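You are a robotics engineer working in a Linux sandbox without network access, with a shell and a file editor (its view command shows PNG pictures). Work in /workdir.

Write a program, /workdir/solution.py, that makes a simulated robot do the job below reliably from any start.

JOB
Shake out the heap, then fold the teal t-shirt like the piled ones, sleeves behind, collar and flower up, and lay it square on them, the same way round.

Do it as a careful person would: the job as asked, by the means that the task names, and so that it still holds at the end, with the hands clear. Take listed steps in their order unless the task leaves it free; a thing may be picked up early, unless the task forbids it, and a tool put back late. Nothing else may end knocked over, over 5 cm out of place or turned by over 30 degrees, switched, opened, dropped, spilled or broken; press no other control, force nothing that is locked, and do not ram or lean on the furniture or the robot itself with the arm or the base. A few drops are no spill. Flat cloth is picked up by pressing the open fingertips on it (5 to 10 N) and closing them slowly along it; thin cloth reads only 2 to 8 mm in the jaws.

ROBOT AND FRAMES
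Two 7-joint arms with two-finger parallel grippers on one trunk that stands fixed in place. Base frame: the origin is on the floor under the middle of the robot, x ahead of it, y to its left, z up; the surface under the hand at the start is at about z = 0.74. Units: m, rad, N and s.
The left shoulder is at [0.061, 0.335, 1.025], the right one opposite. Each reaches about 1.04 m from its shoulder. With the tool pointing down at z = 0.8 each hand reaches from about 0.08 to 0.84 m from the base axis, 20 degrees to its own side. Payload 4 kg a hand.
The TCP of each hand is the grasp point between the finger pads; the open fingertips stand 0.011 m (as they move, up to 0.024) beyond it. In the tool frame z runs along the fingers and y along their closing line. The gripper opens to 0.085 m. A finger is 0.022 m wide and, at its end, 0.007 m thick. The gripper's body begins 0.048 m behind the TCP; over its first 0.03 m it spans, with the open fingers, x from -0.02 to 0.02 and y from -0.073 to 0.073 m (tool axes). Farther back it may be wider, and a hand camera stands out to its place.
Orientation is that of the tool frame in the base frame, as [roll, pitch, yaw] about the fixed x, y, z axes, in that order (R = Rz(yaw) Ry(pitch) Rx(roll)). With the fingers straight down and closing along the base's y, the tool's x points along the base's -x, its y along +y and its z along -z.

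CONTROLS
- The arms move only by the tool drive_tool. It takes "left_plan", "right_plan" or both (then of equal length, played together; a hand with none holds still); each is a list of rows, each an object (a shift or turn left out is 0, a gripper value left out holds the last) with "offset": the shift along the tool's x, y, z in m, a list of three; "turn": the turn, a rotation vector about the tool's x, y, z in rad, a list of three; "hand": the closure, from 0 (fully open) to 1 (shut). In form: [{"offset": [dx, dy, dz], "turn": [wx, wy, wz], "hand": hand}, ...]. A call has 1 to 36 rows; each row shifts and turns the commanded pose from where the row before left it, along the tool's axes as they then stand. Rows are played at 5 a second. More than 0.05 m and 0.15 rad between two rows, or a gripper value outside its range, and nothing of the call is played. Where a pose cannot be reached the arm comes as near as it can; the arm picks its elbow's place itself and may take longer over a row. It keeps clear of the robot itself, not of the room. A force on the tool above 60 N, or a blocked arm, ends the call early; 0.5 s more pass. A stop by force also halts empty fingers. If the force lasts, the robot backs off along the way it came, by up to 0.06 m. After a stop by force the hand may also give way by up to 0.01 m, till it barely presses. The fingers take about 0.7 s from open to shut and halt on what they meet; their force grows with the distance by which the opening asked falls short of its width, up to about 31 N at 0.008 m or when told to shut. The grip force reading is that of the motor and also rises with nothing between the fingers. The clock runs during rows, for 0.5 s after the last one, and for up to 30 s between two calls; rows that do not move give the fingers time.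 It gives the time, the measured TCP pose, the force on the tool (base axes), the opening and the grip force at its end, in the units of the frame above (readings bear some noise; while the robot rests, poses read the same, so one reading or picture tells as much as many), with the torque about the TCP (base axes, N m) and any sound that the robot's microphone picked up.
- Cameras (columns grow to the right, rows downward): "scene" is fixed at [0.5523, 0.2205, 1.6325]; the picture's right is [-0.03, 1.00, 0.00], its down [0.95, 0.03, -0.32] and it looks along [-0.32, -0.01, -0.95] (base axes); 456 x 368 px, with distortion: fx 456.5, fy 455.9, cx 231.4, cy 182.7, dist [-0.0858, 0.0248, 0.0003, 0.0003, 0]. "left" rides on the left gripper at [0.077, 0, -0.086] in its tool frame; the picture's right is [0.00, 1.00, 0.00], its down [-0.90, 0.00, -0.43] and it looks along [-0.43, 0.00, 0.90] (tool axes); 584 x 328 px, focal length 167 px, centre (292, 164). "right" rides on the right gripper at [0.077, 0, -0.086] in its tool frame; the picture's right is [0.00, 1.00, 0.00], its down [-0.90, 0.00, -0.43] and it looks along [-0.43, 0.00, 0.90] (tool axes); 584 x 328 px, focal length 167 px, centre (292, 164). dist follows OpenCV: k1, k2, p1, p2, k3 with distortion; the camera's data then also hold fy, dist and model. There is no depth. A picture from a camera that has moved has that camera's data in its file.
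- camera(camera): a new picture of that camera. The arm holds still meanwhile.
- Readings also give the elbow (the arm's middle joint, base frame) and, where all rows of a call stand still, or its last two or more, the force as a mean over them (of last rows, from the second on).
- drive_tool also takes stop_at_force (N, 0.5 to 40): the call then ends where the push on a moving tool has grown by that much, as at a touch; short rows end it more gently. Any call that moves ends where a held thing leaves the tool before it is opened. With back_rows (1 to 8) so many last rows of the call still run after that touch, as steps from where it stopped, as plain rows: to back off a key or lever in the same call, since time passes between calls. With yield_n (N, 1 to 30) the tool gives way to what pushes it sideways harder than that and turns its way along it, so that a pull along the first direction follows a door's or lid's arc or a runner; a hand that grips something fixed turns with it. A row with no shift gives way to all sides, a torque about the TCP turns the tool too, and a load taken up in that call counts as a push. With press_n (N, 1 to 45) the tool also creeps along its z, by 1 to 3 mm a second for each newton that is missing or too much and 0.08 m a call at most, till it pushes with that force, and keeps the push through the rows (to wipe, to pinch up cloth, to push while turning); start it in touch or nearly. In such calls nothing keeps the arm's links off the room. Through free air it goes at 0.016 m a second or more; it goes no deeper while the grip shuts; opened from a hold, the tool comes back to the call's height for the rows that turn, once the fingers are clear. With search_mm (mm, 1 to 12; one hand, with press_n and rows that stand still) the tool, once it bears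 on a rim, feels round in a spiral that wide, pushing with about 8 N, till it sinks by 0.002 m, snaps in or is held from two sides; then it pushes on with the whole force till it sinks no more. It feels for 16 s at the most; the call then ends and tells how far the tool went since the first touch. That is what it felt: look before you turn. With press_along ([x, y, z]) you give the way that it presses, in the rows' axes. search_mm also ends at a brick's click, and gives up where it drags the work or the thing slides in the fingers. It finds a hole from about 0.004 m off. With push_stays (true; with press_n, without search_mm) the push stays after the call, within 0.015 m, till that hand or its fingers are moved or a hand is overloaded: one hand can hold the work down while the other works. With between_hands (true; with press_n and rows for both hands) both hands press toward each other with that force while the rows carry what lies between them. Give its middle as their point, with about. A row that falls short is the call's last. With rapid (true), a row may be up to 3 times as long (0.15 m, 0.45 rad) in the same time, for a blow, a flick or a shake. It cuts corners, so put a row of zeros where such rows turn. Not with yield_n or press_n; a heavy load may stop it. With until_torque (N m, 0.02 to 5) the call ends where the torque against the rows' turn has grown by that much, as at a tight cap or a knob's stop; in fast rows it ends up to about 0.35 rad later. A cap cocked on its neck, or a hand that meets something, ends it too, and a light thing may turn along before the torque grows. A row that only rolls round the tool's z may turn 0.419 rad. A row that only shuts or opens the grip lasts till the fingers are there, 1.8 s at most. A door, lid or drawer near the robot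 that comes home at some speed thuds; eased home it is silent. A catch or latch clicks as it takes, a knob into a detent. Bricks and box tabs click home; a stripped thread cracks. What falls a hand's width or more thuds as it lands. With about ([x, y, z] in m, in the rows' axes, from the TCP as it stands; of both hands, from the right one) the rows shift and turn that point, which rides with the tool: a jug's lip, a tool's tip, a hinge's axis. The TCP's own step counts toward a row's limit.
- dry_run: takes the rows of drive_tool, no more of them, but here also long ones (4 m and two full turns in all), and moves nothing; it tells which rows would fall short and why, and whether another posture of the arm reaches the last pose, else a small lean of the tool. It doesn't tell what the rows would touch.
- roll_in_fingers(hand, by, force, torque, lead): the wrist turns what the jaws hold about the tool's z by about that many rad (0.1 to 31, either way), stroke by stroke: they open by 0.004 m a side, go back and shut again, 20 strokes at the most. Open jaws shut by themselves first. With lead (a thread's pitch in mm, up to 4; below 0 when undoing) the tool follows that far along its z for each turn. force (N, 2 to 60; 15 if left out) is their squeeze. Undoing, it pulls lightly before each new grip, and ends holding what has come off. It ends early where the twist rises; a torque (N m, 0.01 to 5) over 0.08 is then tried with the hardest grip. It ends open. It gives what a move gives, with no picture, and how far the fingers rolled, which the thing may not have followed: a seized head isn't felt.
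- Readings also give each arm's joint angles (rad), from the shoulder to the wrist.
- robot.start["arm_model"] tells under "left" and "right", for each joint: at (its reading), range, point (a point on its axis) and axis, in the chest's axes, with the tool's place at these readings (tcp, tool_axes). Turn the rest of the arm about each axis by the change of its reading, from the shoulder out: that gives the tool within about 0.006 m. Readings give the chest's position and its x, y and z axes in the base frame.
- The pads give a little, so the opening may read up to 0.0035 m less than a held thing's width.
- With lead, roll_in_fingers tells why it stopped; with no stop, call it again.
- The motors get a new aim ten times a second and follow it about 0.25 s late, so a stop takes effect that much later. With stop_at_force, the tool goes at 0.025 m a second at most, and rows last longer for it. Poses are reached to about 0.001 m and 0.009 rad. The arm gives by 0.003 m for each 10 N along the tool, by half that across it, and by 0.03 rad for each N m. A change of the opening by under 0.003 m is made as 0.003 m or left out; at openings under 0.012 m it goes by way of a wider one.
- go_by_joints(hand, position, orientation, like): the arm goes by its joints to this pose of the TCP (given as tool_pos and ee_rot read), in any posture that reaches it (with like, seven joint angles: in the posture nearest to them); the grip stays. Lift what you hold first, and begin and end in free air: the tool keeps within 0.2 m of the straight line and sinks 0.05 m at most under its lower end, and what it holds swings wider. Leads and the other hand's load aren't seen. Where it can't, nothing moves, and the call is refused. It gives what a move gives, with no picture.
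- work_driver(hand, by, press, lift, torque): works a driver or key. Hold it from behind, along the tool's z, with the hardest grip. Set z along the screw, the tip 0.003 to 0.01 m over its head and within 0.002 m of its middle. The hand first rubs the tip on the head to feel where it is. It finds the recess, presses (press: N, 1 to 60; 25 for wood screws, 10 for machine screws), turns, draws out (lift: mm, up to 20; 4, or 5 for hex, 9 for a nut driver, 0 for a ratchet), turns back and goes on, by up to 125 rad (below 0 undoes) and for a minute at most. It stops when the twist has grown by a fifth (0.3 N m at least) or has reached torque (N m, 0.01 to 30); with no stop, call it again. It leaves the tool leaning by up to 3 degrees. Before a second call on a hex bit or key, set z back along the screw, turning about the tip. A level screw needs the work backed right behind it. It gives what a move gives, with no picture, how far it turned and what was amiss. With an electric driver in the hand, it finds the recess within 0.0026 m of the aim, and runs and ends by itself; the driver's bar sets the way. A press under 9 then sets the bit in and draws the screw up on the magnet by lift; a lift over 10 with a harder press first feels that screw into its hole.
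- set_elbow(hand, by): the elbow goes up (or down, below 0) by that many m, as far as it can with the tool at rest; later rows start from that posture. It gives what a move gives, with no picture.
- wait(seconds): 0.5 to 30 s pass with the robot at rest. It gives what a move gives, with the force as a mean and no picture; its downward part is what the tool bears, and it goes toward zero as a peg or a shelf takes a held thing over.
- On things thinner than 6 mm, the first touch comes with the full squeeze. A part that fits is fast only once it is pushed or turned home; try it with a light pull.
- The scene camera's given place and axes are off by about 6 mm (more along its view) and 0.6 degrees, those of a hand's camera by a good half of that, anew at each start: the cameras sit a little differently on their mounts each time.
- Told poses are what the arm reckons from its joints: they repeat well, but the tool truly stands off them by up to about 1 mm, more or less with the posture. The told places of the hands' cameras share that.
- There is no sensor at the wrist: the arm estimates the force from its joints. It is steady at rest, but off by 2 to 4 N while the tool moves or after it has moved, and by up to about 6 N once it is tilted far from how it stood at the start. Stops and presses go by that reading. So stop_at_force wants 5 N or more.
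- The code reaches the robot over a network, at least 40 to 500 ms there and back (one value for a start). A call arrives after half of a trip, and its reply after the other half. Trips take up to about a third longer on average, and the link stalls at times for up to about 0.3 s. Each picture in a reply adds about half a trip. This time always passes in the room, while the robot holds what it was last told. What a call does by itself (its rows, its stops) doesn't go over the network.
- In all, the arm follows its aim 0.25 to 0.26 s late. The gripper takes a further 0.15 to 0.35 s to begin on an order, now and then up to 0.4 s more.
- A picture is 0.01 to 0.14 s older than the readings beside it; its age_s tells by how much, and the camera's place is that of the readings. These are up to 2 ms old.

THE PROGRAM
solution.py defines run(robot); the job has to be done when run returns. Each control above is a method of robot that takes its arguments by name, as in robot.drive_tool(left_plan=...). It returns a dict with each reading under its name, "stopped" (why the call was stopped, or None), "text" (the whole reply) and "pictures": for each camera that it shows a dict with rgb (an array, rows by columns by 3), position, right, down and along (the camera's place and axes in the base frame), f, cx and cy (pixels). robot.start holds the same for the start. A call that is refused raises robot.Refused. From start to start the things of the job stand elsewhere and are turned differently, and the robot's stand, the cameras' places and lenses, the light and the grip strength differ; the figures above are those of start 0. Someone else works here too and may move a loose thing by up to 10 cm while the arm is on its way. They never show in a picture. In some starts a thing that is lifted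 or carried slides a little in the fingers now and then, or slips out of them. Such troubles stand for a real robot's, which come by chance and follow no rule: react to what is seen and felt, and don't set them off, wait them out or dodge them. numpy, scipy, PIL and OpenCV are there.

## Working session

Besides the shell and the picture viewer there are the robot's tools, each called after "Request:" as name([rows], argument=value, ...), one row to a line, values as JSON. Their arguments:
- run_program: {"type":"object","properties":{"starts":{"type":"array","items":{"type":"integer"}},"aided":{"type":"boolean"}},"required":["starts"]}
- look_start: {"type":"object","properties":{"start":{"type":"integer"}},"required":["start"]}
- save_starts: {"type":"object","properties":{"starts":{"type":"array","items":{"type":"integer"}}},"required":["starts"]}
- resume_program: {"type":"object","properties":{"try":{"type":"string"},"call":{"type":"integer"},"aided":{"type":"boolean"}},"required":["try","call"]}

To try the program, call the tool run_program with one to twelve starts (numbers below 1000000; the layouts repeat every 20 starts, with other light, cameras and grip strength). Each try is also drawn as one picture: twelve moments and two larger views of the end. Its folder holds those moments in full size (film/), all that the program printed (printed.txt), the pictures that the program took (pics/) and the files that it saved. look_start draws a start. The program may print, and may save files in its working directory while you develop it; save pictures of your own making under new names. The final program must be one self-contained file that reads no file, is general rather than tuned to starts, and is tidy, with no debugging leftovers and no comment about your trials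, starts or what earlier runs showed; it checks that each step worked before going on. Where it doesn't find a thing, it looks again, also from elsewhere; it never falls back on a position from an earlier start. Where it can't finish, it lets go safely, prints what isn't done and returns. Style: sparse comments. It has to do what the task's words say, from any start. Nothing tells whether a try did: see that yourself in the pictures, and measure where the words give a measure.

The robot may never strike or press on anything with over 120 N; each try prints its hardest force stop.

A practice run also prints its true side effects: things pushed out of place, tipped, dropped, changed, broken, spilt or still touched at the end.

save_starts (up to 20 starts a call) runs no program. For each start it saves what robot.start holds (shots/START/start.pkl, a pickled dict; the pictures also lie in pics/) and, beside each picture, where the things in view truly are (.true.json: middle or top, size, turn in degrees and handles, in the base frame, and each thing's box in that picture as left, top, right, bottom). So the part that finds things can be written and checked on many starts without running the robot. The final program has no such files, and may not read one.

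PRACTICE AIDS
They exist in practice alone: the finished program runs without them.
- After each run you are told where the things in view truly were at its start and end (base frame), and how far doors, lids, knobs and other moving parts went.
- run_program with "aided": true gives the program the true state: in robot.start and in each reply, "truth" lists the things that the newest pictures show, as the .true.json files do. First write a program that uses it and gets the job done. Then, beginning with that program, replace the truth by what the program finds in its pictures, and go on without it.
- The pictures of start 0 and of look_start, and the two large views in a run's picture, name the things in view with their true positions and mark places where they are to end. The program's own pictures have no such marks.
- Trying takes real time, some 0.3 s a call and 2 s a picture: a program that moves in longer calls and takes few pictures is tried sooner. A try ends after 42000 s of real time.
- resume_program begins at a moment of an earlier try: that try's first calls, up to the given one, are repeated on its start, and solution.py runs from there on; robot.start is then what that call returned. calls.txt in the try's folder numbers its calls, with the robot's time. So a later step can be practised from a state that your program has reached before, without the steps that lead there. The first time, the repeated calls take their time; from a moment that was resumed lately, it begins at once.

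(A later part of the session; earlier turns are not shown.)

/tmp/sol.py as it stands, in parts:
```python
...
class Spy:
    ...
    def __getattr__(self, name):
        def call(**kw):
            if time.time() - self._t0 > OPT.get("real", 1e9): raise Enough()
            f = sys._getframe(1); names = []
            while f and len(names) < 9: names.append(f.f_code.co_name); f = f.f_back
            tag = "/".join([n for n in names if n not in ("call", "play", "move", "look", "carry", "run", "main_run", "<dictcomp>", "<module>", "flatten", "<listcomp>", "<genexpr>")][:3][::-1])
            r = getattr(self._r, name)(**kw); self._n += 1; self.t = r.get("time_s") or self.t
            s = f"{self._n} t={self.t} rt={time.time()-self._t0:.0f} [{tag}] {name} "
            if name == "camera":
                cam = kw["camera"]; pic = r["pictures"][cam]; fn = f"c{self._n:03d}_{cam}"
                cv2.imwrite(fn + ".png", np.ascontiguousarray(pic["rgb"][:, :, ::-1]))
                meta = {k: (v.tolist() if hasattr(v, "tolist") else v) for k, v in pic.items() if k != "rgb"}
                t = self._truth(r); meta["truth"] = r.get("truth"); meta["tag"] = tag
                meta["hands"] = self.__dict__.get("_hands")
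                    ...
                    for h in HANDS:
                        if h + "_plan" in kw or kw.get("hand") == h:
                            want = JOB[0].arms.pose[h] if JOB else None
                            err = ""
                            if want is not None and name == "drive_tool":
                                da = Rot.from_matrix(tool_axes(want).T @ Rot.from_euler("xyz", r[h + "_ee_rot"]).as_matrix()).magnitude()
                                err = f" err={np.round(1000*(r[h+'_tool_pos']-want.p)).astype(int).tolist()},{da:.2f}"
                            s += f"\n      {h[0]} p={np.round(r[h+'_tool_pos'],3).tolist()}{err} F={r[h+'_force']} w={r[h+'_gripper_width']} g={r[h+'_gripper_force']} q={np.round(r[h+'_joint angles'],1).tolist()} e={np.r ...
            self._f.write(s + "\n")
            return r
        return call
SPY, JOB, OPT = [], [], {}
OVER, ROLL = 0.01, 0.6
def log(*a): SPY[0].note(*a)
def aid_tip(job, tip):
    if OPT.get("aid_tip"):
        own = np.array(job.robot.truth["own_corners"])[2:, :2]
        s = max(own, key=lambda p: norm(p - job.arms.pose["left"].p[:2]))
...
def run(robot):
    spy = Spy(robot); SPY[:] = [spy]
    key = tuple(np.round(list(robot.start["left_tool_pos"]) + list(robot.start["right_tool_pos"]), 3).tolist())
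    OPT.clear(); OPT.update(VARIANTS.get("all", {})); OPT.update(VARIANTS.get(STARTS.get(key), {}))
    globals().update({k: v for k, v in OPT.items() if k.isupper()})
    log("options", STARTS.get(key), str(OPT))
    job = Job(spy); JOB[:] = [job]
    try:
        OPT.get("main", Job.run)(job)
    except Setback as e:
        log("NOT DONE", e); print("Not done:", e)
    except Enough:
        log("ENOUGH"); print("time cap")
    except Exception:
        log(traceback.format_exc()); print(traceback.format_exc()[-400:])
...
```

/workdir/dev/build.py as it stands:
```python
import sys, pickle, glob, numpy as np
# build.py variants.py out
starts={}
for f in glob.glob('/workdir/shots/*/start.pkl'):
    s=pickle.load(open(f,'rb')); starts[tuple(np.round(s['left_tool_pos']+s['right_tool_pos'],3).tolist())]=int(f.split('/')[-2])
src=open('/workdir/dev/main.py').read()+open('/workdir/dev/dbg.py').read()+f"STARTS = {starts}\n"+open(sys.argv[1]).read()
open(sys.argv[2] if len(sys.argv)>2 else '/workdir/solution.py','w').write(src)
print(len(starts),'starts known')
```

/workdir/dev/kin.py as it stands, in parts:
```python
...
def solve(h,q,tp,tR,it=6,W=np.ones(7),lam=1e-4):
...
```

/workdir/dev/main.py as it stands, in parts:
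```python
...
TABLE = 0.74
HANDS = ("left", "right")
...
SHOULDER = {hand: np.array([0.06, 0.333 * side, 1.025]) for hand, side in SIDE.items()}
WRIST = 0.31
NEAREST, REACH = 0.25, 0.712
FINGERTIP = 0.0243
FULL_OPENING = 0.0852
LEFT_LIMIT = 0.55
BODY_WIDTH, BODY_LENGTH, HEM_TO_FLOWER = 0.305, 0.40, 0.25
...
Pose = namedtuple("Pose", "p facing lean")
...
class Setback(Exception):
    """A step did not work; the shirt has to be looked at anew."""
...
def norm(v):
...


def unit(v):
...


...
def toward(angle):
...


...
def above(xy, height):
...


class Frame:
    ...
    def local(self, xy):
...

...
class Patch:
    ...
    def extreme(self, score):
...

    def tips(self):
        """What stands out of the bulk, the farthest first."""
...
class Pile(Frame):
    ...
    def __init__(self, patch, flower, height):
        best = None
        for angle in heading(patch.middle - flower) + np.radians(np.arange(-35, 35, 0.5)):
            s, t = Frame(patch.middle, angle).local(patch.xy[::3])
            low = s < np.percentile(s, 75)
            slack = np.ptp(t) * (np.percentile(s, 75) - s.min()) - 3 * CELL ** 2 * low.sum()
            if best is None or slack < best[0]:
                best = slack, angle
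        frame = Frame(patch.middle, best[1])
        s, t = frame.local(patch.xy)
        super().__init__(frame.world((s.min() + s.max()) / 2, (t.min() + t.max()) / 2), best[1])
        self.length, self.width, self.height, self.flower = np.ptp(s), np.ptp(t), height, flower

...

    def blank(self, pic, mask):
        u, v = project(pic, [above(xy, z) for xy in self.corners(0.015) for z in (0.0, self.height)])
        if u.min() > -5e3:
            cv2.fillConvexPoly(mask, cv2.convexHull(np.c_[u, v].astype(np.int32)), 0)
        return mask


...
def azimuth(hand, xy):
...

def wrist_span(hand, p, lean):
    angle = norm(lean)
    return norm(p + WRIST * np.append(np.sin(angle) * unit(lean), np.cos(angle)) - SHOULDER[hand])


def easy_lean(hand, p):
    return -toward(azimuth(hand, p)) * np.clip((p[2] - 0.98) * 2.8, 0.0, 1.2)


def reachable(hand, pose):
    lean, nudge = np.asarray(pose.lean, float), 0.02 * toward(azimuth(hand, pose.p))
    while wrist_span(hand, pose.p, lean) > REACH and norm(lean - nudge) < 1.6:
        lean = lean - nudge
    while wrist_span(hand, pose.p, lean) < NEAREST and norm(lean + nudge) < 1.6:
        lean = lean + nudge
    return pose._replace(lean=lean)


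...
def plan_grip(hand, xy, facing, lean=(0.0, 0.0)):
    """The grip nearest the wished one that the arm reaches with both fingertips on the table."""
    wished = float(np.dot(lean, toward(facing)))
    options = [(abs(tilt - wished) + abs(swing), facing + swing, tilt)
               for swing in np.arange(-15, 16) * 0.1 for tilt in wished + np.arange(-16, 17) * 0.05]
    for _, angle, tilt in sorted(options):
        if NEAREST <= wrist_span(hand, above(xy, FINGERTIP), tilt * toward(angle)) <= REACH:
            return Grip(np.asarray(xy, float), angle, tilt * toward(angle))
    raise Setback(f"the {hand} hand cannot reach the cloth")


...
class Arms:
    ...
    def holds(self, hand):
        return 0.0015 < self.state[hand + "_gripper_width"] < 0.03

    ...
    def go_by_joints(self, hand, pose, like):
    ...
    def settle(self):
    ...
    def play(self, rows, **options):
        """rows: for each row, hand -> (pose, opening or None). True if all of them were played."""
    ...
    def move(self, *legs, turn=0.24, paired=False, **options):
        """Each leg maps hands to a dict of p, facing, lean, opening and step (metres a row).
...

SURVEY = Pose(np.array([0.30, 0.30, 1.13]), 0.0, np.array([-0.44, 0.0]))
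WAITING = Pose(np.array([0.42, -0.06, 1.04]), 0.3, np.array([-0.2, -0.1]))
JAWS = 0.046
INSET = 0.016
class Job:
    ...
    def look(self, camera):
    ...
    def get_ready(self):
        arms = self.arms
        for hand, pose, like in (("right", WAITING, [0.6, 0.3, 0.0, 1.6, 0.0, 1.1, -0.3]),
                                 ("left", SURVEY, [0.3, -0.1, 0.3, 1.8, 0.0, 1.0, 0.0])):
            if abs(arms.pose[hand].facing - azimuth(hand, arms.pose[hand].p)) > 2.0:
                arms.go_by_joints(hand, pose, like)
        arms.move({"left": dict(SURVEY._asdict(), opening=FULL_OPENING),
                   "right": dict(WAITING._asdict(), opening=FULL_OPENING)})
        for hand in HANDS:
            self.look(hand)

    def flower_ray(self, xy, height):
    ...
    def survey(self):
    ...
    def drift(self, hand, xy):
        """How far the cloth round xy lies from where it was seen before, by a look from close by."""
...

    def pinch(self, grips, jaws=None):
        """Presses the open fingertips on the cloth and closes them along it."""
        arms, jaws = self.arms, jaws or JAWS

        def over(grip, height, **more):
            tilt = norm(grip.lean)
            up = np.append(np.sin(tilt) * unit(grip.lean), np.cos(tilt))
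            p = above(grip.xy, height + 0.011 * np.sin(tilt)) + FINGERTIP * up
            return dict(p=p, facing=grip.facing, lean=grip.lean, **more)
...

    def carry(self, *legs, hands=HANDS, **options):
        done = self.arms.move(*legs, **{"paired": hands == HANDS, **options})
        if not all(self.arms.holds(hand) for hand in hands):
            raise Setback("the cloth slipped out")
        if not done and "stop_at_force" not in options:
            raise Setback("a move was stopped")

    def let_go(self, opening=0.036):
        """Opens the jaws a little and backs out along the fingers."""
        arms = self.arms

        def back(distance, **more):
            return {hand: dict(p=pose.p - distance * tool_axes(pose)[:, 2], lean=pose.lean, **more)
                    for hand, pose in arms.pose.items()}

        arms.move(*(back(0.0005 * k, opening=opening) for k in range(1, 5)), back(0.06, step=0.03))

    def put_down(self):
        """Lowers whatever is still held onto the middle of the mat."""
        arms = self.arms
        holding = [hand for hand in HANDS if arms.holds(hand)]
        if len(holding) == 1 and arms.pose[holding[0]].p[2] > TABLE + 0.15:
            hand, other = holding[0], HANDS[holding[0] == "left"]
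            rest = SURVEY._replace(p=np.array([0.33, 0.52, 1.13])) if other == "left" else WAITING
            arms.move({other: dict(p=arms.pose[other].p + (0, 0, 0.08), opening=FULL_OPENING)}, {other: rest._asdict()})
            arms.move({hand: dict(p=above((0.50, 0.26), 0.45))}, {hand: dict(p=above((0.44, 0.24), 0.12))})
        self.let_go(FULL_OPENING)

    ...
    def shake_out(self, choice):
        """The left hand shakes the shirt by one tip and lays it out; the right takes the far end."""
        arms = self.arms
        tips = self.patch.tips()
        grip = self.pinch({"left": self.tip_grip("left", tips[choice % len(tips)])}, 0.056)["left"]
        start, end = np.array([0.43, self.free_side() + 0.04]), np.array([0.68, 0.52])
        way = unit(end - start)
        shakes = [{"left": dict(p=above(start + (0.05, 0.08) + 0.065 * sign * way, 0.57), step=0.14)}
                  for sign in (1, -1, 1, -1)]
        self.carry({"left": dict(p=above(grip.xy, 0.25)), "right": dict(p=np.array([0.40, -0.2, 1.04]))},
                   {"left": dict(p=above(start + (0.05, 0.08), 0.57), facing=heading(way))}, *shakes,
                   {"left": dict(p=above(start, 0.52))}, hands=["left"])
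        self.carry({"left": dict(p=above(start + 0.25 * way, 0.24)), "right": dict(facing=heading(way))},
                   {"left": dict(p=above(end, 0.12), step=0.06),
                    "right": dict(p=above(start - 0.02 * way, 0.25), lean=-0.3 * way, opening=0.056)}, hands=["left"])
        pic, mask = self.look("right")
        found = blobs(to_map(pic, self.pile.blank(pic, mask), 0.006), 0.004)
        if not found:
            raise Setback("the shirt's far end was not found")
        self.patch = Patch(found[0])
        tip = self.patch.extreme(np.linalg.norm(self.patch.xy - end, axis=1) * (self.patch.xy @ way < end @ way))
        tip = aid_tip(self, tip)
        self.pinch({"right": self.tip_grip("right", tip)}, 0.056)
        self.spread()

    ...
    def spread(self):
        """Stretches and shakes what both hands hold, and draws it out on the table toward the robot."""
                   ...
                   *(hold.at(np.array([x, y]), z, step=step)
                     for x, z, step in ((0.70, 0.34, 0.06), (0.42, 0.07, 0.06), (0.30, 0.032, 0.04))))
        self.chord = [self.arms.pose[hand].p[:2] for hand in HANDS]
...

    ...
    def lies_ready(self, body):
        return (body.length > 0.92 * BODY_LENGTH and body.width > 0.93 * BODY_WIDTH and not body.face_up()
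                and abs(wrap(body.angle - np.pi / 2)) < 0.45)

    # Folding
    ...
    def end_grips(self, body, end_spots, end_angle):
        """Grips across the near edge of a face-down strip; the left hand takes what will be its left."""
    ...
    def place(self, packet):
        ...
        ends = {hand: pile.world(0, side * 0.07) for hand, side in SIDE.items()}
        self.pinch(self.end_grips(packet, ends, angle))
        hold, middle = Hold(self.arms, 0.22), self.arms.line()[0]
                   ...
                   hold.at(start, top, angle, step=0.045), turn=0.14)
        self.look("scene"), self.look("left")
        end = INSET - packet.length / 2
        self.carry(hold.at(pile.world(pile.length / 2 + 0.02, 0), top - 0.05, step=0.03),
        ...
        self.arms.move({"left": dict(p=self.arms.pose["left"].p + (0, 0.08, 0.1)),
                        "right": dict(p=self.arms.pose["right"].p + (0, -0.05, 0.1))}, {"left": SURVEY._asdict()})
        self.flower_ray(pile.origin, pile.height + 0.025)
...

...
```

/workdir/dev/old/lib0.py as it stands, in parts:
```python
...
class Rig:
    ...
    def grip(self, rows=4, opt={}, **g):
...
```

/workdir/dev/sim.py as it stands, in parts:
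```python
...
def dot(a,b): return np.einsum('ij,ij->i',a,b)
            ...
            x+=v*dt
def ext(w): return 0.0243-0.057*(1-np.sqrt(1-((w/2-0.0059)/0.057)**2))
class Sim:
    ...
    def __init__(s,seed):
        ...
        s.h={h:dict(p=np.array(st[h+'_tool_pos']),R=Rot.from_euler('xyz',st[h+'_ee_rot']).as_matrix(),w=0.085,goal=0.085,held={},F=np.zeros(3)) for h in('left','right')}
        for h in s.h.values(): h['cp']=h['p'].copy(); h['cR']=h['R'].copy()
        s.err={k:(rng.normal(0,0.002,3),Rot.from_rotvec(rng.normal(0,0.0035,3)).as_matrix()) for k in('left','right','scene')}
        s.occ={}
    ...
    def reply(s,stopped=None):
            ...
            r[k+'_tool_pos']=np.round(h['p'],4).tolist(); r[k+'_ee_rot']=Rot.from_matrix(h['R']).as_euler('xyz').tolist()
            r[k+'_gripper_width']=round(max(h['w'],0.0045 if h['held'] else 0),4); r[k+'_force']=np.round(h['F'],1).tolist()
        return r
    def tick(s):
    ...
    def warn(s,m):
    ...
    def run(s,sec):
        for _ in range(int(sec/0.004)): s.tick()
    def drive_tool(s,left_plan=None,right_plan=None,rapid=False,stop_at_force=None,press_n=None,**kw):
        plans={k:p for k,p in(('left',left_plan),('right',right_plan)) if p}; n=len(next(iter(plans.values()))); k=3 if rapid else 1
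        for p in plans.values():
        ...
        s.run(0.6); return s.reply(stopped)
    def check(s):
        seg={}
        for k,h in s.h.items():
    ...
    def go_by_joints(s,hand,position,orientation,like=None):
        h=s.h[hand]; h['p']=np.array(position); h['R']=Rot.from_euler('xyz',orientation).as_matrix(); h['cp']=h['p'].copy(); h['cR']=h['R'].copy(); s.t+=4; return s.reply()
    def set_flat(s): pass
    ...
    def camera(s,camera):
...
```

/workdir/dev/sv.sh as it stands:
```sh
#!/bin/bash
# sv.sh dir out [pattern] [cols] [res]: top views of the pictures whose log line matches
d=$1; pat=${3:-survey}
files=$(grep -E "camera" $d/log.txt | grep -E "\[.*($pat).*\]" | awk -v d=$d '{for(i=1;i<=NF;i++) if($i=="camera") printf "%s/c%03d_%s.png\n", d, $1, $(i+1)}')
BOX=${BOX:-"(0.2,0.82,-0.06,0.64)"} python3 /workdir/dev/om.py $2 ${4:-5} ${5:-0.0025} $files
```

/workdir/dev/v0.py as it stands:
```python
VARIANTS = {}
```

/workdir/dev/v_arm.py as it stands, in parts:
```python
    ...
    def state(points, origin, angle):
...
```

```bash
cd /workdir/dev; cp main.py old/main_a.py; python3 - <<'E'
s=open('main.py').read()
def rep(a,b,n=1):
    global s
    assert s.count(a)>=1,a
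    assert n!=1 or s.count(a)==1,(a,s.count(a))
    s=s.replace(a,b)
rep('''WRIST = 0.31
NEAREST, REACH = 0.25, 0.712''','''UPPER_ARM, FOREARM, WRIST = 0.421, 0.314, 0.31
NEAREST, REACH = 0.25, 0.712''')
rep("LEFT_LIMIT = 0.55","LEFT_LIMIT = 0.53")
rep('''def wrist_span(hand, p, lean):
    angle = norm(lean)
    return norm(p + WRIST * np.append(np.sin(angle) * unit(lean), np.cos(angle)) - SHOULDER[hand])


def easy_lean(hand, p):
    return -toward(azimuth(hand, p)) * np.clip((p[2] - 0.98) * 2.8, 0.0, 1.2)


def reachable(hand, pose):
    lean, nudge = np.asarray(pose.lean, float), 0.02 * toward(azimuth(hand, pose.p))
    while wrist_span(hand, pose.p, lean) > REACH and norm(lean - nudge) < 1.6:
        lean = lean - nudge
    while wrist_span(hand, pose.p, lean) < NEAREST and norm(lean + nudge) < 1.6:
        lean = lean + nudge
    return pose._replace(lean=lean)
''','''def tool_up(lean):
    return np.append(np.sin(norm(lean)) * unit(lean), np.cos(norm(lean)))


def wrist_span(hand, p, lean):
    return norm(p + WRIST * tool_up(lean) - SHOULDER[hand])


def wrist_bend(hand, p, lean):
    """The angle between forearm and tool, with the elbow up."""
    way = p + WRIST * tool_up(lean) - SHOULDER[hand]
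    cosine = (FOREARM ** 2 + way @ way - UPPER_ARM ** 2) / (2 * FOREARM * norm(way))
    slope = np.arcsin(way[2] / norm(way)) - np.arccos(np.clip(cosine, -1, 1))
    return np.arccos(-tool_up(lean) @ np.append(np.cos(slope) * unit(way[:2]), np.sin(slope)))


def reachable(hand, pose, reach=REACH, bend=1.95):
    """The pose, leaning as little more as the arm needs to get there."""
    lean, nudge = np.asarray(pose.lean, float), 0.02 * toward(azimuth(hand, pose.p))
    while norm(lean - nudge) < 1.6 and (wrist_span(hand, pose.p, lean) > reach or wrist_bend(hand, pose.p, lean) > bend):
        lean = lean - nudge
    while norm(lean + nudge) < 1.6 and wrist_span(hand, pose.p, lean) < NEAREST:
        lean = lean + nudge
    return pose._replace(lean=lean)


def easy_lean(hand, p):
    return reachable(hand, Pose(p, 0.0, np.zeros(2)), 0.69 if p[2] > TABLE + 0.15 else REACH, 1.8).lean
''')
rep("return 0.0015 < self.state","return 0.0012 < self.state")
rep('''SURVEY = Pose(np.array([0.30, 0.30, 1.13]), 0.0, np.array([-0.44, 0.0]))
WAITING = Pose(np.array([0.42, -0.06, 1.04]), 0.3, np.array([-0.2, -0.1]))
''','''REST = {"left": Pose(np.array([0.465, 0.29, 1.165]), 0.0, np.array([-0.1, 0.0])),
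        "right": Pose(np.array([0.44, -0.08, 1.04]), 0.3, np.array([-0.1, -0.05]))}
POSTURE = {"left": [0.15, 0.15, 0.05, 1.35, 0.0, 1.55, 0.0], "right": [0.6, 0.35, 0.0, 1.5, 0.0, 1.15, -0.3]}
''')
rep('''        for hand, pose, like in (("right", WAITING, [0.6, 0.3, 0.0, 1.6, 0.0, 1.1, -0.3]),
                                 ("left", SURVEY, [0.3, -0.1, 0.3, 1.8, 0.0, 1.0, 0.0])):
            if abs(arms.pose[hand].facing - azimuth(hand, arms.pose[hand].p)) > 2.0:
                arms.go_by_joints(hand, pose, like)
        arms.move({"left": dict(SURVEY._asdict(), opening=FULL_OPENING),
                   "right": dict(WAITING._asdict(), opening=FULL_OPENING)})
        for hand in HANDS:
            self.look(hand)
''','''        for hand in ("right", "left"):
            if abs(arms.pose[hand].facing - azimuth(hand, arms.pose[hand].p)) > 2.0:
                arms.go_by_joints(hand, REST[hand], POSTURE[hand])
        self.rest()
        for hand in HANDS:
            self.look(hand)

    def rest(self):
        """Takes both hands up and away, and keeps the elbows from wandering toward the wall."""
        arms = self.arms
        rise = {hand: dict(p=np.append(pose.p[:2], max(pose.p[2], TABLE + 0.14)), lean=pose.lean)
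                for hand, pose in arms.pose.items()}
        arms.move(rise, {hand: dict(REST[hand]._asdict(), opening=FULL_OPENING) for hand in HANDS}, paired=True)
        for hand, slack in (("left", 0.4), ("right", 0.8)):
            if abs(arms.state[hand + "_joint angles"][0] - POSTURE[hand][0]) > slack:
                arms.go_by_joints(hand, REST[hand], POSTURE[hand])
''')
rep('''        arms = self.arms
        rise = {hand: dict(p=np.append(pose.p[:2], max(pose.p[2], TABLE + 0.14)), lean=pose.lean)
                for hand, pose in arms.pose.items()}
        arms.move(rise, {"left": dict(SURVEY._asdict(), opening=FULL_OPENING),
                         "right": dict(WAITING._asdict(), opening=FULL_OPENING)}, paired=True)
        arms.settle()
''','''        self.rest()
''')
a=s.index('    def pinch('); b=s.index('    def carry(')
s=s[:a]+'''    def pinch(self, grips, jaws=None, layers=1):
        """Presses the open fingertips on the cloth and closes them along it."""
        arms, jaws = self.arms, jaws or JAWS

        def over(height, **more):
            return {hand: dict(p=above(grip.xy, height + 0.011 * np.sin(norm(grip.lean))) + FINGERTIP * tool_up(grip.lean),
                               facing=grip.facing, lean=grip.lean, **more) for hand, grip in todo.items()}

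        todo = grips
        arms.move(over(0.11, opening=jaws), paired=True)
        grips = todo = {hand: grip._replace(xy=grip.xy + self.drift(hand, grip.xy)) for hand, grip in grips.items()}
        on_board = any(self.pile.near(grip.xy, 0.08) for grip in grips.values())
        thick = LAYER * (layers - 1)
        for feel in (on_board or FEEL, True, True):
            if feel:
                if any(arms.state[hand + "_gripper_width"] < jaws - 0.005 for hand in todo):
                    arms.move(over(0.02 + thick), over(0.02 + thick, opening=jaws + 0.012))
                arms.move(over(0.02 + thick, step=0.04), over(0.002 + thick + 0.009 * on_board, step=0.015))
                arms.play([{hand: (arms.pose[hand], opening) for hand in todo}
                           for opening in (None, None, None, None, 0.6 * jaws, 0.0)], press_n=7)
            else:
                arms.move(over(0.012 + thick, step=0.04),
                          *(over(height + thick, opening=part * jaws) for height, part in CLOSING))
            todo = {hand: grip for hand, grip in todo.items() if not arms.holds(hand)}
            if not todo:
                return grips
        raise Setback("the cloth could not be pinched")

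'''+s[b:]
rep("arms.move(*(back(0.0005 * k, opening=opening) for k in range(1, 5)), back(0.06, step=0.03))","arms.move(back(0.0, opening=opening), back(0.06, step=0.03))")
rep('''rest = SURVEY._replace(p=np.array([0.33, 0.52, 1.13])) if other == "left" else WAITING''','''rest = REST[other]._replace(p=np.array([0.42, 0.50, 1.13])) if other == "left" else REST[other]''')
rep('''    def blank(self, pic, mask):''','''    def near(self, xy, margin):
        s, t = self.local(xy)
        return abs(s) < self.length / 2 + margin and abs(t) < self.width / 2 + margin

    def blank(self, pic, mask):''')
rep("np.ptp(s), np.ptp(t), height, flower","np.ptp(s) + 0.014, np.ptp(t) + 0.01, height, flower")
rep("(0.30, 0.032, 0.04)","(0.30, 0.035, 0.04)")
rep("body.angle - np.pi / 2))\n","body.angle - np.pi / 2), layers=2)\n")
rep("self.pinch(self.end_grips(packet, ends, angle))","self.pinch(self.end_grips(packet, ends, angle), layers=4)")
rep('''(0, -0.05, 0.1))}, {"left": SURVEY._asdict()})''','''(0, -0.05, 0.1))}, {"left": REST["left"]._asdict()})''')
rep('''        self.look("scene"), self.look("left")\n''','')
open('main.py','w').write(s)

s=open('dbg.py').read()
rep("OVER, ROLL = 0.01, 0.6","""OVER, ROLL, LAYER, FEEL = 0.01, 0.6, 0.002, False
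CLOSING = [(-0.004, 1), (-0.004, 0.5), (-0.0026, 0.5), (-0.0026, 0), (0.001, 0)]""")
rep("""            self._f.write(s + "\\n")
            return r""","""            self._f.write(s + "\\n")
            if name == "drive_tool" and not OPT.get("blind"):
                held = [h for h in HANDS if 0.001 < r[h + "_gripper_width"] < 0.025]
                if held and "shake_out" not in tag and "stretch" not in tag:
                    cams = held if "pinch" in tag else ["scene"] + held[-1:]
                    if any(k in tag for k in ("spread", "next_corners")): cams = ["scene"] if "pinch" not in tag else []
                    for cam in cams: self.camera(camera=cam)
            return r""")
rep('''("call", "play",''','''("call", "_run_code", "_run_module_as_main", "rest", "play",''')
rep("len(names) < 9","len(names) < 11")
rep('''        log("NOT DONE", e); print("Not done:", e)
''','''        log("NOT DONE", e); print("Not done:", e)
        job.put_down(); job.survey()
''')
open('dbg.py','w').write(s)

s=open('sim.py').read()
rep("def ext(w):","sys.path.insert(0,'/workdir/dev'); import kin\ndef ext(w):")
rep("for h in s.h.values(): h['cp']=h['p'].copy(); h['cR']=h['R'].copy()\n","for k,h in s.h.items(): h['cp']=h['p'].copy(); h['cR']=h['R'].copy(); h['q']=np.array(st[k+'_joint angles']); h['e']=np.array(st[k+'_elbow'])\n")
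rep("            r[k+'_gripper_width']=","            r[k+'_joint angles']=h['q'].tolist(); r[k+'_elbow']=h['e'].tolist()\n            r[k+'_gripper_width']=")
rep("                s.tick()\n","                s.tick()\n                if _%25==24: s.joints()\n")
rep("    def check(s):\n","""    def joints(s):
        for k,h in s.h.items():
            h['q']=kin.solve(k,h['q'],h['cp'],h['cR']); p,R,J,P=kin.fk(k,h['q']); h['e']=P[3]; e=kin.err(p,R,h['cp'],h['cR'])
            if k=='left' and h['e'][1]>0.475: s.warn('elbow y %.2f'%h['e'][1])
            if k=='left' and h['q'][1]<0.03: s.warn('left q2 %.1f at %s'%(h['q'][1],np.round(h['cp'],1)))
            if np.abs(e).max()>0.01: s.warn(f'{k} IK short at {np.round(h["cp"],1)}')
    def check(s):
        s.joints()
""")
rep("h['cR']=h['R'].copy(); s.t+=4;","h['cR']=h['R'].copy(); h['q']=kin.solve(hand,like,h['p'],h['R'],20); print('  joints',hand,round(s.t),np.round(h['q'],2)); s.t+=4;")
open('sim.py','w').write(s)
E
python3 build.py v0.py /tmp/sol.py; (SOL=/tmp/sol.py timeout 550 python3 sim.py 0 > /tmp/o0.txt 2>&1 & SOL=/tmp/sol.py timeout 550 python3 sim.py 3 > /tmp/o1.txt 2>&1; wait); cat /tmp/o0.txt /tmp/o1.txt; grep '^#' /tmp/sim/start0/log.txt /tmp/sim/start3/log.txt -h | grep -v drift | cut -c1-200
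```

```text
20 starts known
  joints right 0 [ 0.59  0.28  0.    1.55  0.01  1.2  -0.29]
  joints left 4 [ 0.15  0.15  0.06  1.32 -0.    1.57 -0.09]
  WARN t=54.3 left q2 0.0 at [0.3 0.4 0.9]
  WARN t=54.4 left q2 0.0 at [0.3 0.4 1. ]
  WARN t=80.6 hands near 0.12
  WARN t=123.3 left q2 0.0 at [0.4 0.3 1. ]
  WARN t=123.6 left q2 0.0 at [0.4 0.4 1. ]
  WARN t=143.9 left q2 0.0 at [0.3 0.3 1. ]
  WARN t=149.7 left q2 0.0 at [0.3 0.3 0.9]
  joints left 164 [ 0.15  0.15  0.06  1.32 -0.    1.57 -0.09]
  joints left 241 [ 0.15  0.15  0.06  1.32 -0.    1.57 -0.09]
  joints right 245 [ 0.59  0.28  0.    1.55  0.01  1.2  -0.29]
  WARN t=250.4 hands near 0.09
  WARN t=252.4 hands near 0.08
  WARN t=255.9 hands near 0.10
  WARN t=256.1 hands near 0.11
Not done: the shirt could not be laid flat
seed 0 t=276 awake=155 real=81 edges(mm) near 237 far -11 right -316 left 583 top -18 neck [-0.172  0.631]
  joints right 0 [ 0.59  0.28  0.    1.55  0.01  1.2  -0.29]
  joints left 4 [ 0.15  0.15  0.06  1.32 -0.    1.57 -0.09]
  joints left 125 [ 0.15  0.15  0.06  1.32 -0.    1.57 -0.09]
  WARN t=158.8 left q2 0.0 at [0.4 0.4 1. ]
  WARN t=158.9 left q2 0.0 at [0.4 0.3 1. ]
  WARN t=161.2 left q2 0.0 at [0.4 0.3 1.1]
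  WARN t=161.6 left q2 0.0 at [0.3 0.4 1. ]
  WARN t=167.2 left q2 -0.0 at [0.3 0.4 0.9]
  joints left 201 [ 0.15  0.15  0.06  1.32 -0.    1.57 -0.09]
  WARN t=211.5 left q2 0.0 at [0.3 0.4 0.9]
Not done: the shirt could not be laid flat
seed 3 t=228 awake=121 real=88 edges(mm) near -2 far 80 right -341 left 552 top -2 neck [-0.025  0.42 ]
# options 0 {}
# pile [0.45, -0.262] -18.251 0.234 0.186 0.05
# stretched 0.306 0.363
# body 0.815 0.336 0.295 211.5 [0.484, 0.266] True
# stretched 0.343 0.404
# body 0.957 0.291 0.273 186.0 [0.549, 0.262] True
# hem face up left near
# stretched 0.227 0.244
# body 0.858 0.295 0.374 112.5 [0.591, 0.022] False
# stretched 0.309 0.378
# body 0.813 0.246 0.245 188.5 [0.503, 0.238] True
# stretched 0.295 0.342
# body 0.921 0.237 0.281 192.5 [0.531, 0.209] False
# stretched 0.312 0.389
# body 0.796 0.247 0.219 191.5 [0.488, 0.276] True
# stretched 0.272 0.318
# body 0.886 0.348 0.328 163.0 [0.578, 0.142] False
# stretched 0.345 0.419
# body 0.84 0.391 0.295 149.0 [0.494, 0.151] True
# stretched 0.383 0.428
# body 0.871 0.259 0.267 174.0 [0.539, 0.21] False
# hem face down left far
# stretched 0.155 0.246
# NOT DONE the shirt could not be laid flat
# options 3 {}
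# pile [0.4, -0.27] 1.523 0.234 0.186 0.051
# setback the shirt's far end was not found
# setback the shirt's far end was not found
# setback the shirt's far end was not found
# setback the shirt's far end was not found
# setback the shirt's far end was not found
# setback the shirt's far end was not found
# stretched 0.353 0.394
# body 0.742 0.33 0.169 193.5 [0.426, 0.238] True
# stretched 0.228 0.266
# body 0.871 0.369 0.351 158.5 [0.61, 0.096] False
# stretched 0.381 0.441
# body 0.853 0.368 0.328 218.5 [0.489, 0.326] False
# stretched 0.324 0.362
# NOT DONE the shirt could not be laid flat
```

```bash
cd /workdir; sed -n 20,60p /tmp/sim/start3/log.txt | cut -c1-220; dev/sv.sh /tmp/sim/start3 /tmp/a.png 'survey|shake_out' 6 0.003
```

```text
# pile [0.4, -0.27] 1.523 0.234 0.186 0.051
12 t=16.8 rt=1 [survey] drive_tool left_plan=5 right_plan=5 rapid=True
      l p=[0.465, 0.29, 1.165] err=[0, 0, 0],0.00 F=[0.0, 0.0, 0.0] w=0.085 g=0.0 q=[0.2, 0.2, 0.1, 1.3, -0.0, 1.6, -0.1] e=[0.12, 0.33, 1.44]
      r p=[0.44, -0.08, 1.04] err=[0, 0, 0],0.00 F=[0.0, 0.0, 0.0] w=0.085 g=0.0 q=[0.7, 0.3, 0.2, 1.6, -0.0, 1.2, -0.2] e=[0.15, -0.26, 1.43]
13 t=16.8 rt=1 [survey] camera left own=[[0.386, 0.304, 0.741], [0.371, 0.284, 0.752], [0.427, 0.335, 0.741], [0.426, 0.305, 0.745]] neck=[0.385, 0.379, 0.744] open=0 top=0.794
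14 t=18.9 rt=1 [shake_out/pinch] drive_tool left_plan=5 rapid=True
      l p=[0.485, 0.388, 0.874] err=[0, 0, 0],0.00 F=[0.0, 0.0, 0.0] w=0.0559 g=0.0 q=[0.0, 0.5, 0.2, 1.8, -0.1, 0.8, -0.4] e=[0.26, 0.33, 1.4]
15 t=18.9 rt=1 [shake_out/pinch/drift] camera left own=[[0.386, 0.304, 0.741], [0.371, 0.284, 0.752], [0.427, 0.335, 0.741], [0.426, 0.305, 0.745]] neck=[0.385, 0.379, 0.744] open=0 top=0.794
# drift left [-0.006, 0.002] 0.026
16 t=22.2 rt=2 [shake_out/pinch] drive_tool left_plan=8
      l p=[0.479, 0.39, 0.765] err=[0, 0, 0],0.00 F=[-0.4, -1.1, 0.8] w=0.0045 g=0.0 q=[-0.0, 0.7, 0.2, 1.9, -0.2, 0.5, -0.4] e=[0.33, 0.35, 1.35]
17 t=26.5 rt=5 [shake_out] drive_tool left_plan=15 right_plan=15 rapid=True
      l p=[0.43, 0.06, 1.26] err=[0, 0, 0],0.00 F=[0.2, 0.7, -3.9] w=0.0045 g=0.0 q=[0.7, 0.2, 0.1, 0.9, -0.0, 1.8, -1.7] e=[0.15, 0.27, 1.43]
      r p=[0.4, -0.2, 1.04] err=[0, 0, 0],0.00 F=[0.0, 0.0, 0.0] w=0.085 g=0.0 q=[0.6, 0.1, 0.2, 1.7, -0.0, 1.3, -0.0] e=[0.12, -0.3, 1.44]
18 t=29.4 rt=6 [shake_out] drive_tool left_plan=11 right_plan=11 rapid=True
      l p=[0.68, 0.52, 0.86] err=[0, 0, 0],0.00 F=[-0.5, -0.8, -2.9] w=0.0045 g=0.0 q=[-0.2, 1.0, 0.2, 0.9, -0.2, 1.3, -0.7] e=[0.4, 0.41, 1.26]
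      r p=[0.42, 0.042, 0.99] err=[0, 0, 0],0.00 F=[0.0, 0.0, 0.0] w=0.0559 g=0.0 q=[0.8, 0.4, 0.0, 1.7, -0.1, 0.9, 0.4] e=[0.17, -0.23, 1.42]
19 t=29.4 rt=7 [shake_out] camera right own=[[0.676, 0.37, 0.741], [0.631, 0.43, 0.766], [0.658, 0.479, 0.783], [0.648, 0.34, 0.741]] neck=[0.585, 0.497, 0.747] open=0 top=0.874
# setback the shirt's far end was not found
20 t=31.9 rt=7 [put_down/let_go] drive_tool left_plan=3 right_plan=3
      l p=[0.68, 0.52, 0.92] err=[0, 0, 0],0.00 F=[0.0, 0.0, 0.0] w=0.085 g=0.0 q=[-0.2, 0.9, 0.2, 0.8, -0.2, 1.4, -0.7] e=[0.39, 0.41, 1.28]
      r p=[0.412, 0.027, 1.047] err=[0, 0, 0],0.00 F=[0.0, 0.0, 0.0] w=0.085 g=0.0 q=[0.7, 0.3, 0.0, 1.6, -0.1, 1.0, 0.4] e=[0.15, -0.26, 1.43]
21 t=34.1 rt=7 [survey] drive_tool left_plan=7 right_plan=7 rapid=True
      l p=[0.465, 0.29, 1.165] err=[0, 0, 0],0.00 F=[0.0, 0.0, 0.0] w=0.085 g=0.0 q=[0.0, 0.2, -0.1, 1.3, 0.0, 1.6, -0.1] e=[0.12, 0.33, 1.44]
      r p=[0.44, -0.08, 1.04] err=[0, 0, 0],0.00 F=[0.0, 0.0, 0.0] w=0.085 g=0.0 q=[0.8, 0.3, 0.2, 1.6, -0.1, 1.2, -0.2] e=[0.15, -0.25, 1.43]
22 t=34.1 rt=7 [survey] camera left own=[[0.676, 0.37, 0.741], [0.632, 0.428, 0.767], [0.653, 0.485, 0.744], [0.647, 0.351, 0.75]] neck=[0.582, 0.502, 0.741] open=0 top=0.789
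23 t=36.5 rt=8 [shake_out/pinch] drive_tool left_plan=7 rapid=True
      l p=[0.693, 0.576, 0.874] err=[0, 0, 0],0.00 F=[0.0, 0.0, 0.0] w=0.0559 g=0.0 q=[-0.3, 1.1, 0.3, 0.7, -0.2, 1.4, -1.1] e=[0.41, 0.44, 1.23]
24 t=36.5 rt=8 [shake_out/pinch/drift] camera left own=[[0.676, 0.37, 0.741], [0.632, 0.428, 0.767], [0.653, 0.485, 0.744], [0.647, 0.351, 0.75]] neck=[0.582, 0.502, 0.741] open=0 top=0.789
# drift left [-0.008, -0.008] 0.115
25 t=39.9 rt=9 [shake_out/pinch] drive_tool left_plan=8
      l p=[0.686, 0.568, 0.765] err=[0, 0, 0],0.00 F=[-0.6, -1.3, 0.6] w=0.0045 g=0.0 q=[-0.3, 1.1, 0.3, 0.9, -0.3, 1.2, -1.1] e=[0.43, 0.44, 1.2]
26 t=44.7 rt=12 [shake_out] drive_tool left_plan=18 right_plan=18 rapid=True
      l p=[0.43, 0.06, 1.26] err=[0, 0, 0],0.00 F=[0.0, 0.1, -4.1] w=0.0045 g=0.0 q=[0.6, 0.3, 0.0, 0.9, -0.0, 1.8, -1.7] e=[0.15, 0.27, 1.43]
      r p=[0.4, -0.2, 1.04] err=[0, 0, 0],0.00 F=[0.0, 0.0, 0.0] w=0.085 g=0.0 q=[0.6, 0.1, 0.3, 1.7, -0.0, 1.3, -0.0] e=[0.12, -0.3, 1.44]
27 t=47.7 rt=13 [shake_out] drive_tool left_plan=11 right_plan=11 rapid=True
      l p=[0.68, 0.52, 0.86] err=[0, 0, 0],0.00 F=[-0.4, -0.6, -2.7] w=0.0045 g=0.0 q=[-0.2, 1.0, 0.1, 0.9, -0.1, 1.3, -0.7] e=[0.4, 0.42, 1.26]
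      r p=[0.42, 0.042, 0.99] err=[0, 0, 0],0.00 F=[0.0, 0.0, 0.0] w=0.0559 g=0.0 q=[0.8, 0.4, 0.1, 1.7, -0.2, 0.9, 0.4] e=[0.17, -0.23, 1.42]
28 t=47.7 rt=14 [shake_out] camera right own=[[0.6, 0.439, 0.741], [0.629, 0.453, 0.741], [0.623, 0.537, 0.777], [0.587, 0.362, 0.741]] neck=[0.641, 0.486, 0.745] open=0 top=0.88
# setback the shirt's far end was not found
29 t=50.2 rt=14 [put_down/let_go] drive_tool left_plan=3 right_plan=3
```

View /tmp/a.png

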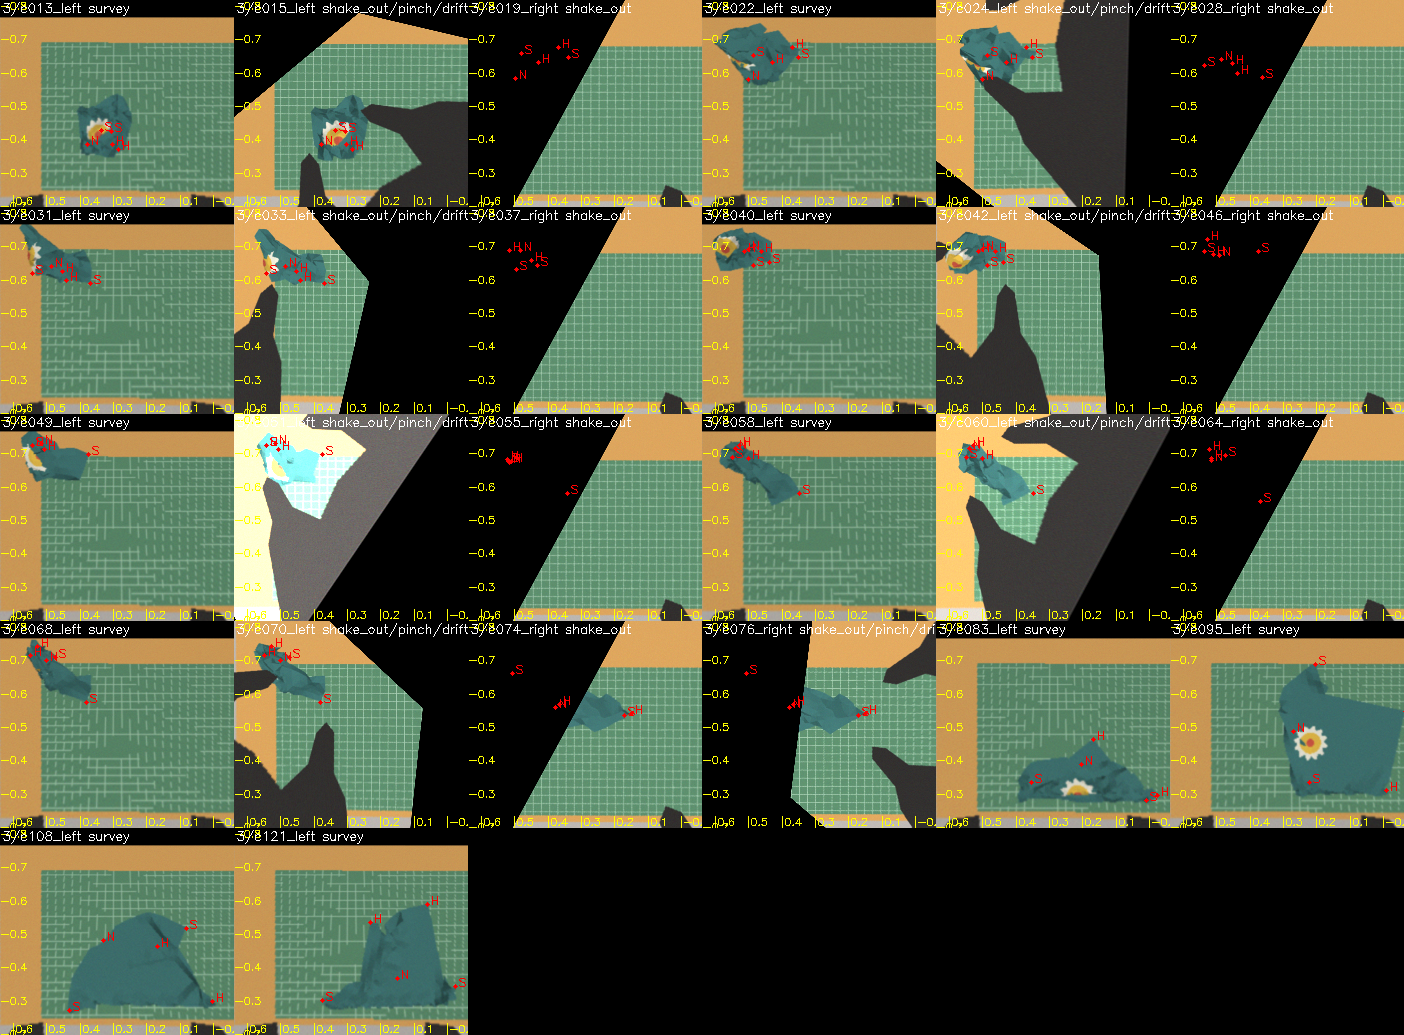

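```bash
cd /workdir/dev; python3 - <<'E'
s=open('main.py').read()
def rep(a,b,n=1):
    global s
    assert s.count(a)>=1,a
    assert n!=1 or s.count(a)==1,(a,s.count(a))
    s=s.replace(a,b)
rep("above(start - 0.02 * way, 0.25), lean=-0.3 * way","above(start + 0.08 * way, 0.29), lean=-0.3 * way")
rep("np.array([0.68, 0.52])","np.array([0.68, 0.51])")
rep("        tips = self.patch.tips()\n","        tips = [tip for tip in self.patch.tips() if tip[1] < LEFT_LIMIT] or [self.patch.extreme(-self.patch.xy[:, 1])]\n")
rep("    wished = float(np.dot(lean, toward(facing)))\n","    if xy[1] > LEFT_LIMIT + 0.03:\n        raise Setback(\"the cloth lies too near the wall\")\n    wished = float(np.dot(lean, toward(facing)))\n")
rep("if len(holding) == 1 and arms.pose[holding[0]].p[2] > TABLE + 0.15:","if len(holding) == 1 and arms.pose[holding[0]].p[2] > TABLE + 0.1:")
open('main.py','w').write(s)
E
cat > v2.py <<'E'
SLOW = [(-0.0042, 1), (-0.0042, 0.75), (-0.004, 0.5), (-0.0036, 0.25), (-0.003, 0), (-0.0026, 0), (0.001, 0)]
VARIANTS = {"all": dict(real=8400), 0: dict(aid_tip=True), 1: dict(aid_tip=True, FEEL=True, OVER=0.02, ROLL=0.3),
            3: dict(aid_tip=True, OVER=0.0, ROLL=0.9), 6: dict(CLOSING=SLOW), 7: dict(), 9: dict(ROLL=0.0, OVER=0.015)}
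E
cat > v1.py <<'E'
VARIANTS = {"all": {"expected": np.pi/2}, 1: dict(FEEL=True)}
E
python3 build.py v1.py /tmp/sol.py; (INIT=flat SOL=/tmp/sol.py timeout 550 python3 sim.py 0 > /tmp/o0.txt 2>&1 & INIT=flat SOL=/tmp/sol.py timeout 550 python3 sim.py 1 > /tmp/o1.txt 2>&1; wait); cat /tmp/o0.txt /tmp/o1.txt; grep '^#' /tmp/sim/start0/log.txt /tmp/sim/start1/log.txt -h | grep -v drift | cut -c1-200
```

```text
20 starts known
  joints right 0 [ 0.59  0.28  0.    1.55  0.01  1.2  -0.29]
  joints left 4 [ 0.15  0.15  0.06  1.32 -0.    1.57 -0.09]
  WARN t=25.6 elbow y 0.49
  WARN t=25.7 elbow y 0.52
  WARN t=25.8 elbow y 0.55
  WARN t=27.8 elbow y 0.54
  WARN t=28.0 elbow y 0.53
  joints left 31 [ 0.15  0.15  0.06  1.32 -0.    1.57 -0.09]
  WARN t=50.9 hands near 0.12
  WARN t=52.7 hands near 0.11
  WARN t=56.1 hands near 0.10
seed 0 t=88 awake=28 real=21 edges(mm) near -4 far -32 right 13 left 8 top 40 neck [0.06  0.008]
  joints right 0 [ 0.59  0.28  0.    1.55  0.01  1.2  -0.29]
  joints left 4 [ 0.15  0.15  0.06  1.32 -0.    1.57 -0.09]
  WARN t=18.3 hands near 0.12
  WARN t=18.5 hands near 0.10
  WARN t=18.7 hands near 0.09
  WARN t=18.9 hands near 0.07
  WARN t=26.3 hands near 0.11
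  WARN t=31.8 left IK short at [0.6 0.4 1.2]
  WARN t=31.9 left IK short at [0.6 0.5 1.2]
  WARN t=32.1 elbow y 0.48
  WARN t=32.1 elbow y 0.49
  WARN t=33.6 elbow y 0.50
  WARN t=33.6 left IK short at [0.6 0.5 1.1]
  WARN t=104.4 left q2 0.0 at [0.4 0.3 1. ]
  WARN t=104.6 left q2 0.0 at [0.5 0.3 1. ]
  joints left 106 [ 0.15  0.15  0.06  1.32 -0.    1.57 -0.09]
  WARN t=126.7 hands near 0.08
seed 1 t=165 awake=64 real=38 edges(mm) near -22 far -47 right 2 left -14 top 43 neck [ 0.047 -0.043]
# options 0 {'expected': 1.5707963267948966}
# pile [0.45, -0.262] -17.816 0.232 0.183 0.05
# body 0.987 0.3 0.394 85.5 [0.507, 0.106] False
# side -1 {left: [0.286, -0.213], right: [0.022, -0.133]} {left: [-0.251, 0.02], right: [-0.092, 0.007]}
# after side 0.977 0.223 0.389 87.0 [0.487, 0.108]
# side 1 {left: [0.289, 0.171], right: [0.021, 0.099]} {left: [0.209, -0.011], right: [0.064, -0.003]}
# after side 0.947 0.166 0.388 85.0 [0.499, 0.109]
# after hem 0.958 0.17 0.176 85.5 [0.514, 0.307]
# options 1 {'expected': 1.5707963267948966, 'FEEL': True}
# pile [0.436, -0.144] -15.154 0.232 0.183 0.049
# body 0.994 0.297 0.391 87.0 [0.52, 0.104] True
# hem face up left far
# stretched 0.237 0.256
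# body 0.915 0.289 0.357 92.73 [0.525, 0.078] False
# hem face down left far
# stretched 0.237 0.253
# body 0.964 0.294 0.351 94.23 [0.523, 0.051] False
# hem face down left far
# stretched 0.224 0.232
# body 0.873 0.285 0.379 104.23 [0.554, 0.033] False
# side -1 {left: [0.306, -0.172], right: [0.038, -0.125]} {left: [-0.165, -0.042], right: [-0.075, -0.019]}
# after side 0.897 0.219 0.383 97.23 [0.518, 0.025]
# side 1 {left: [0.312, 0.133], right: [0.048, 0.092]} {left: [0.165, 0.021], right: [0.084, 0.011]}
# after side 0.927 0.13 0.379 100.73 [0.551, 0.032]
# after hem 0.893 0.117 0.188 102.23 [0.526, 0.208]
```

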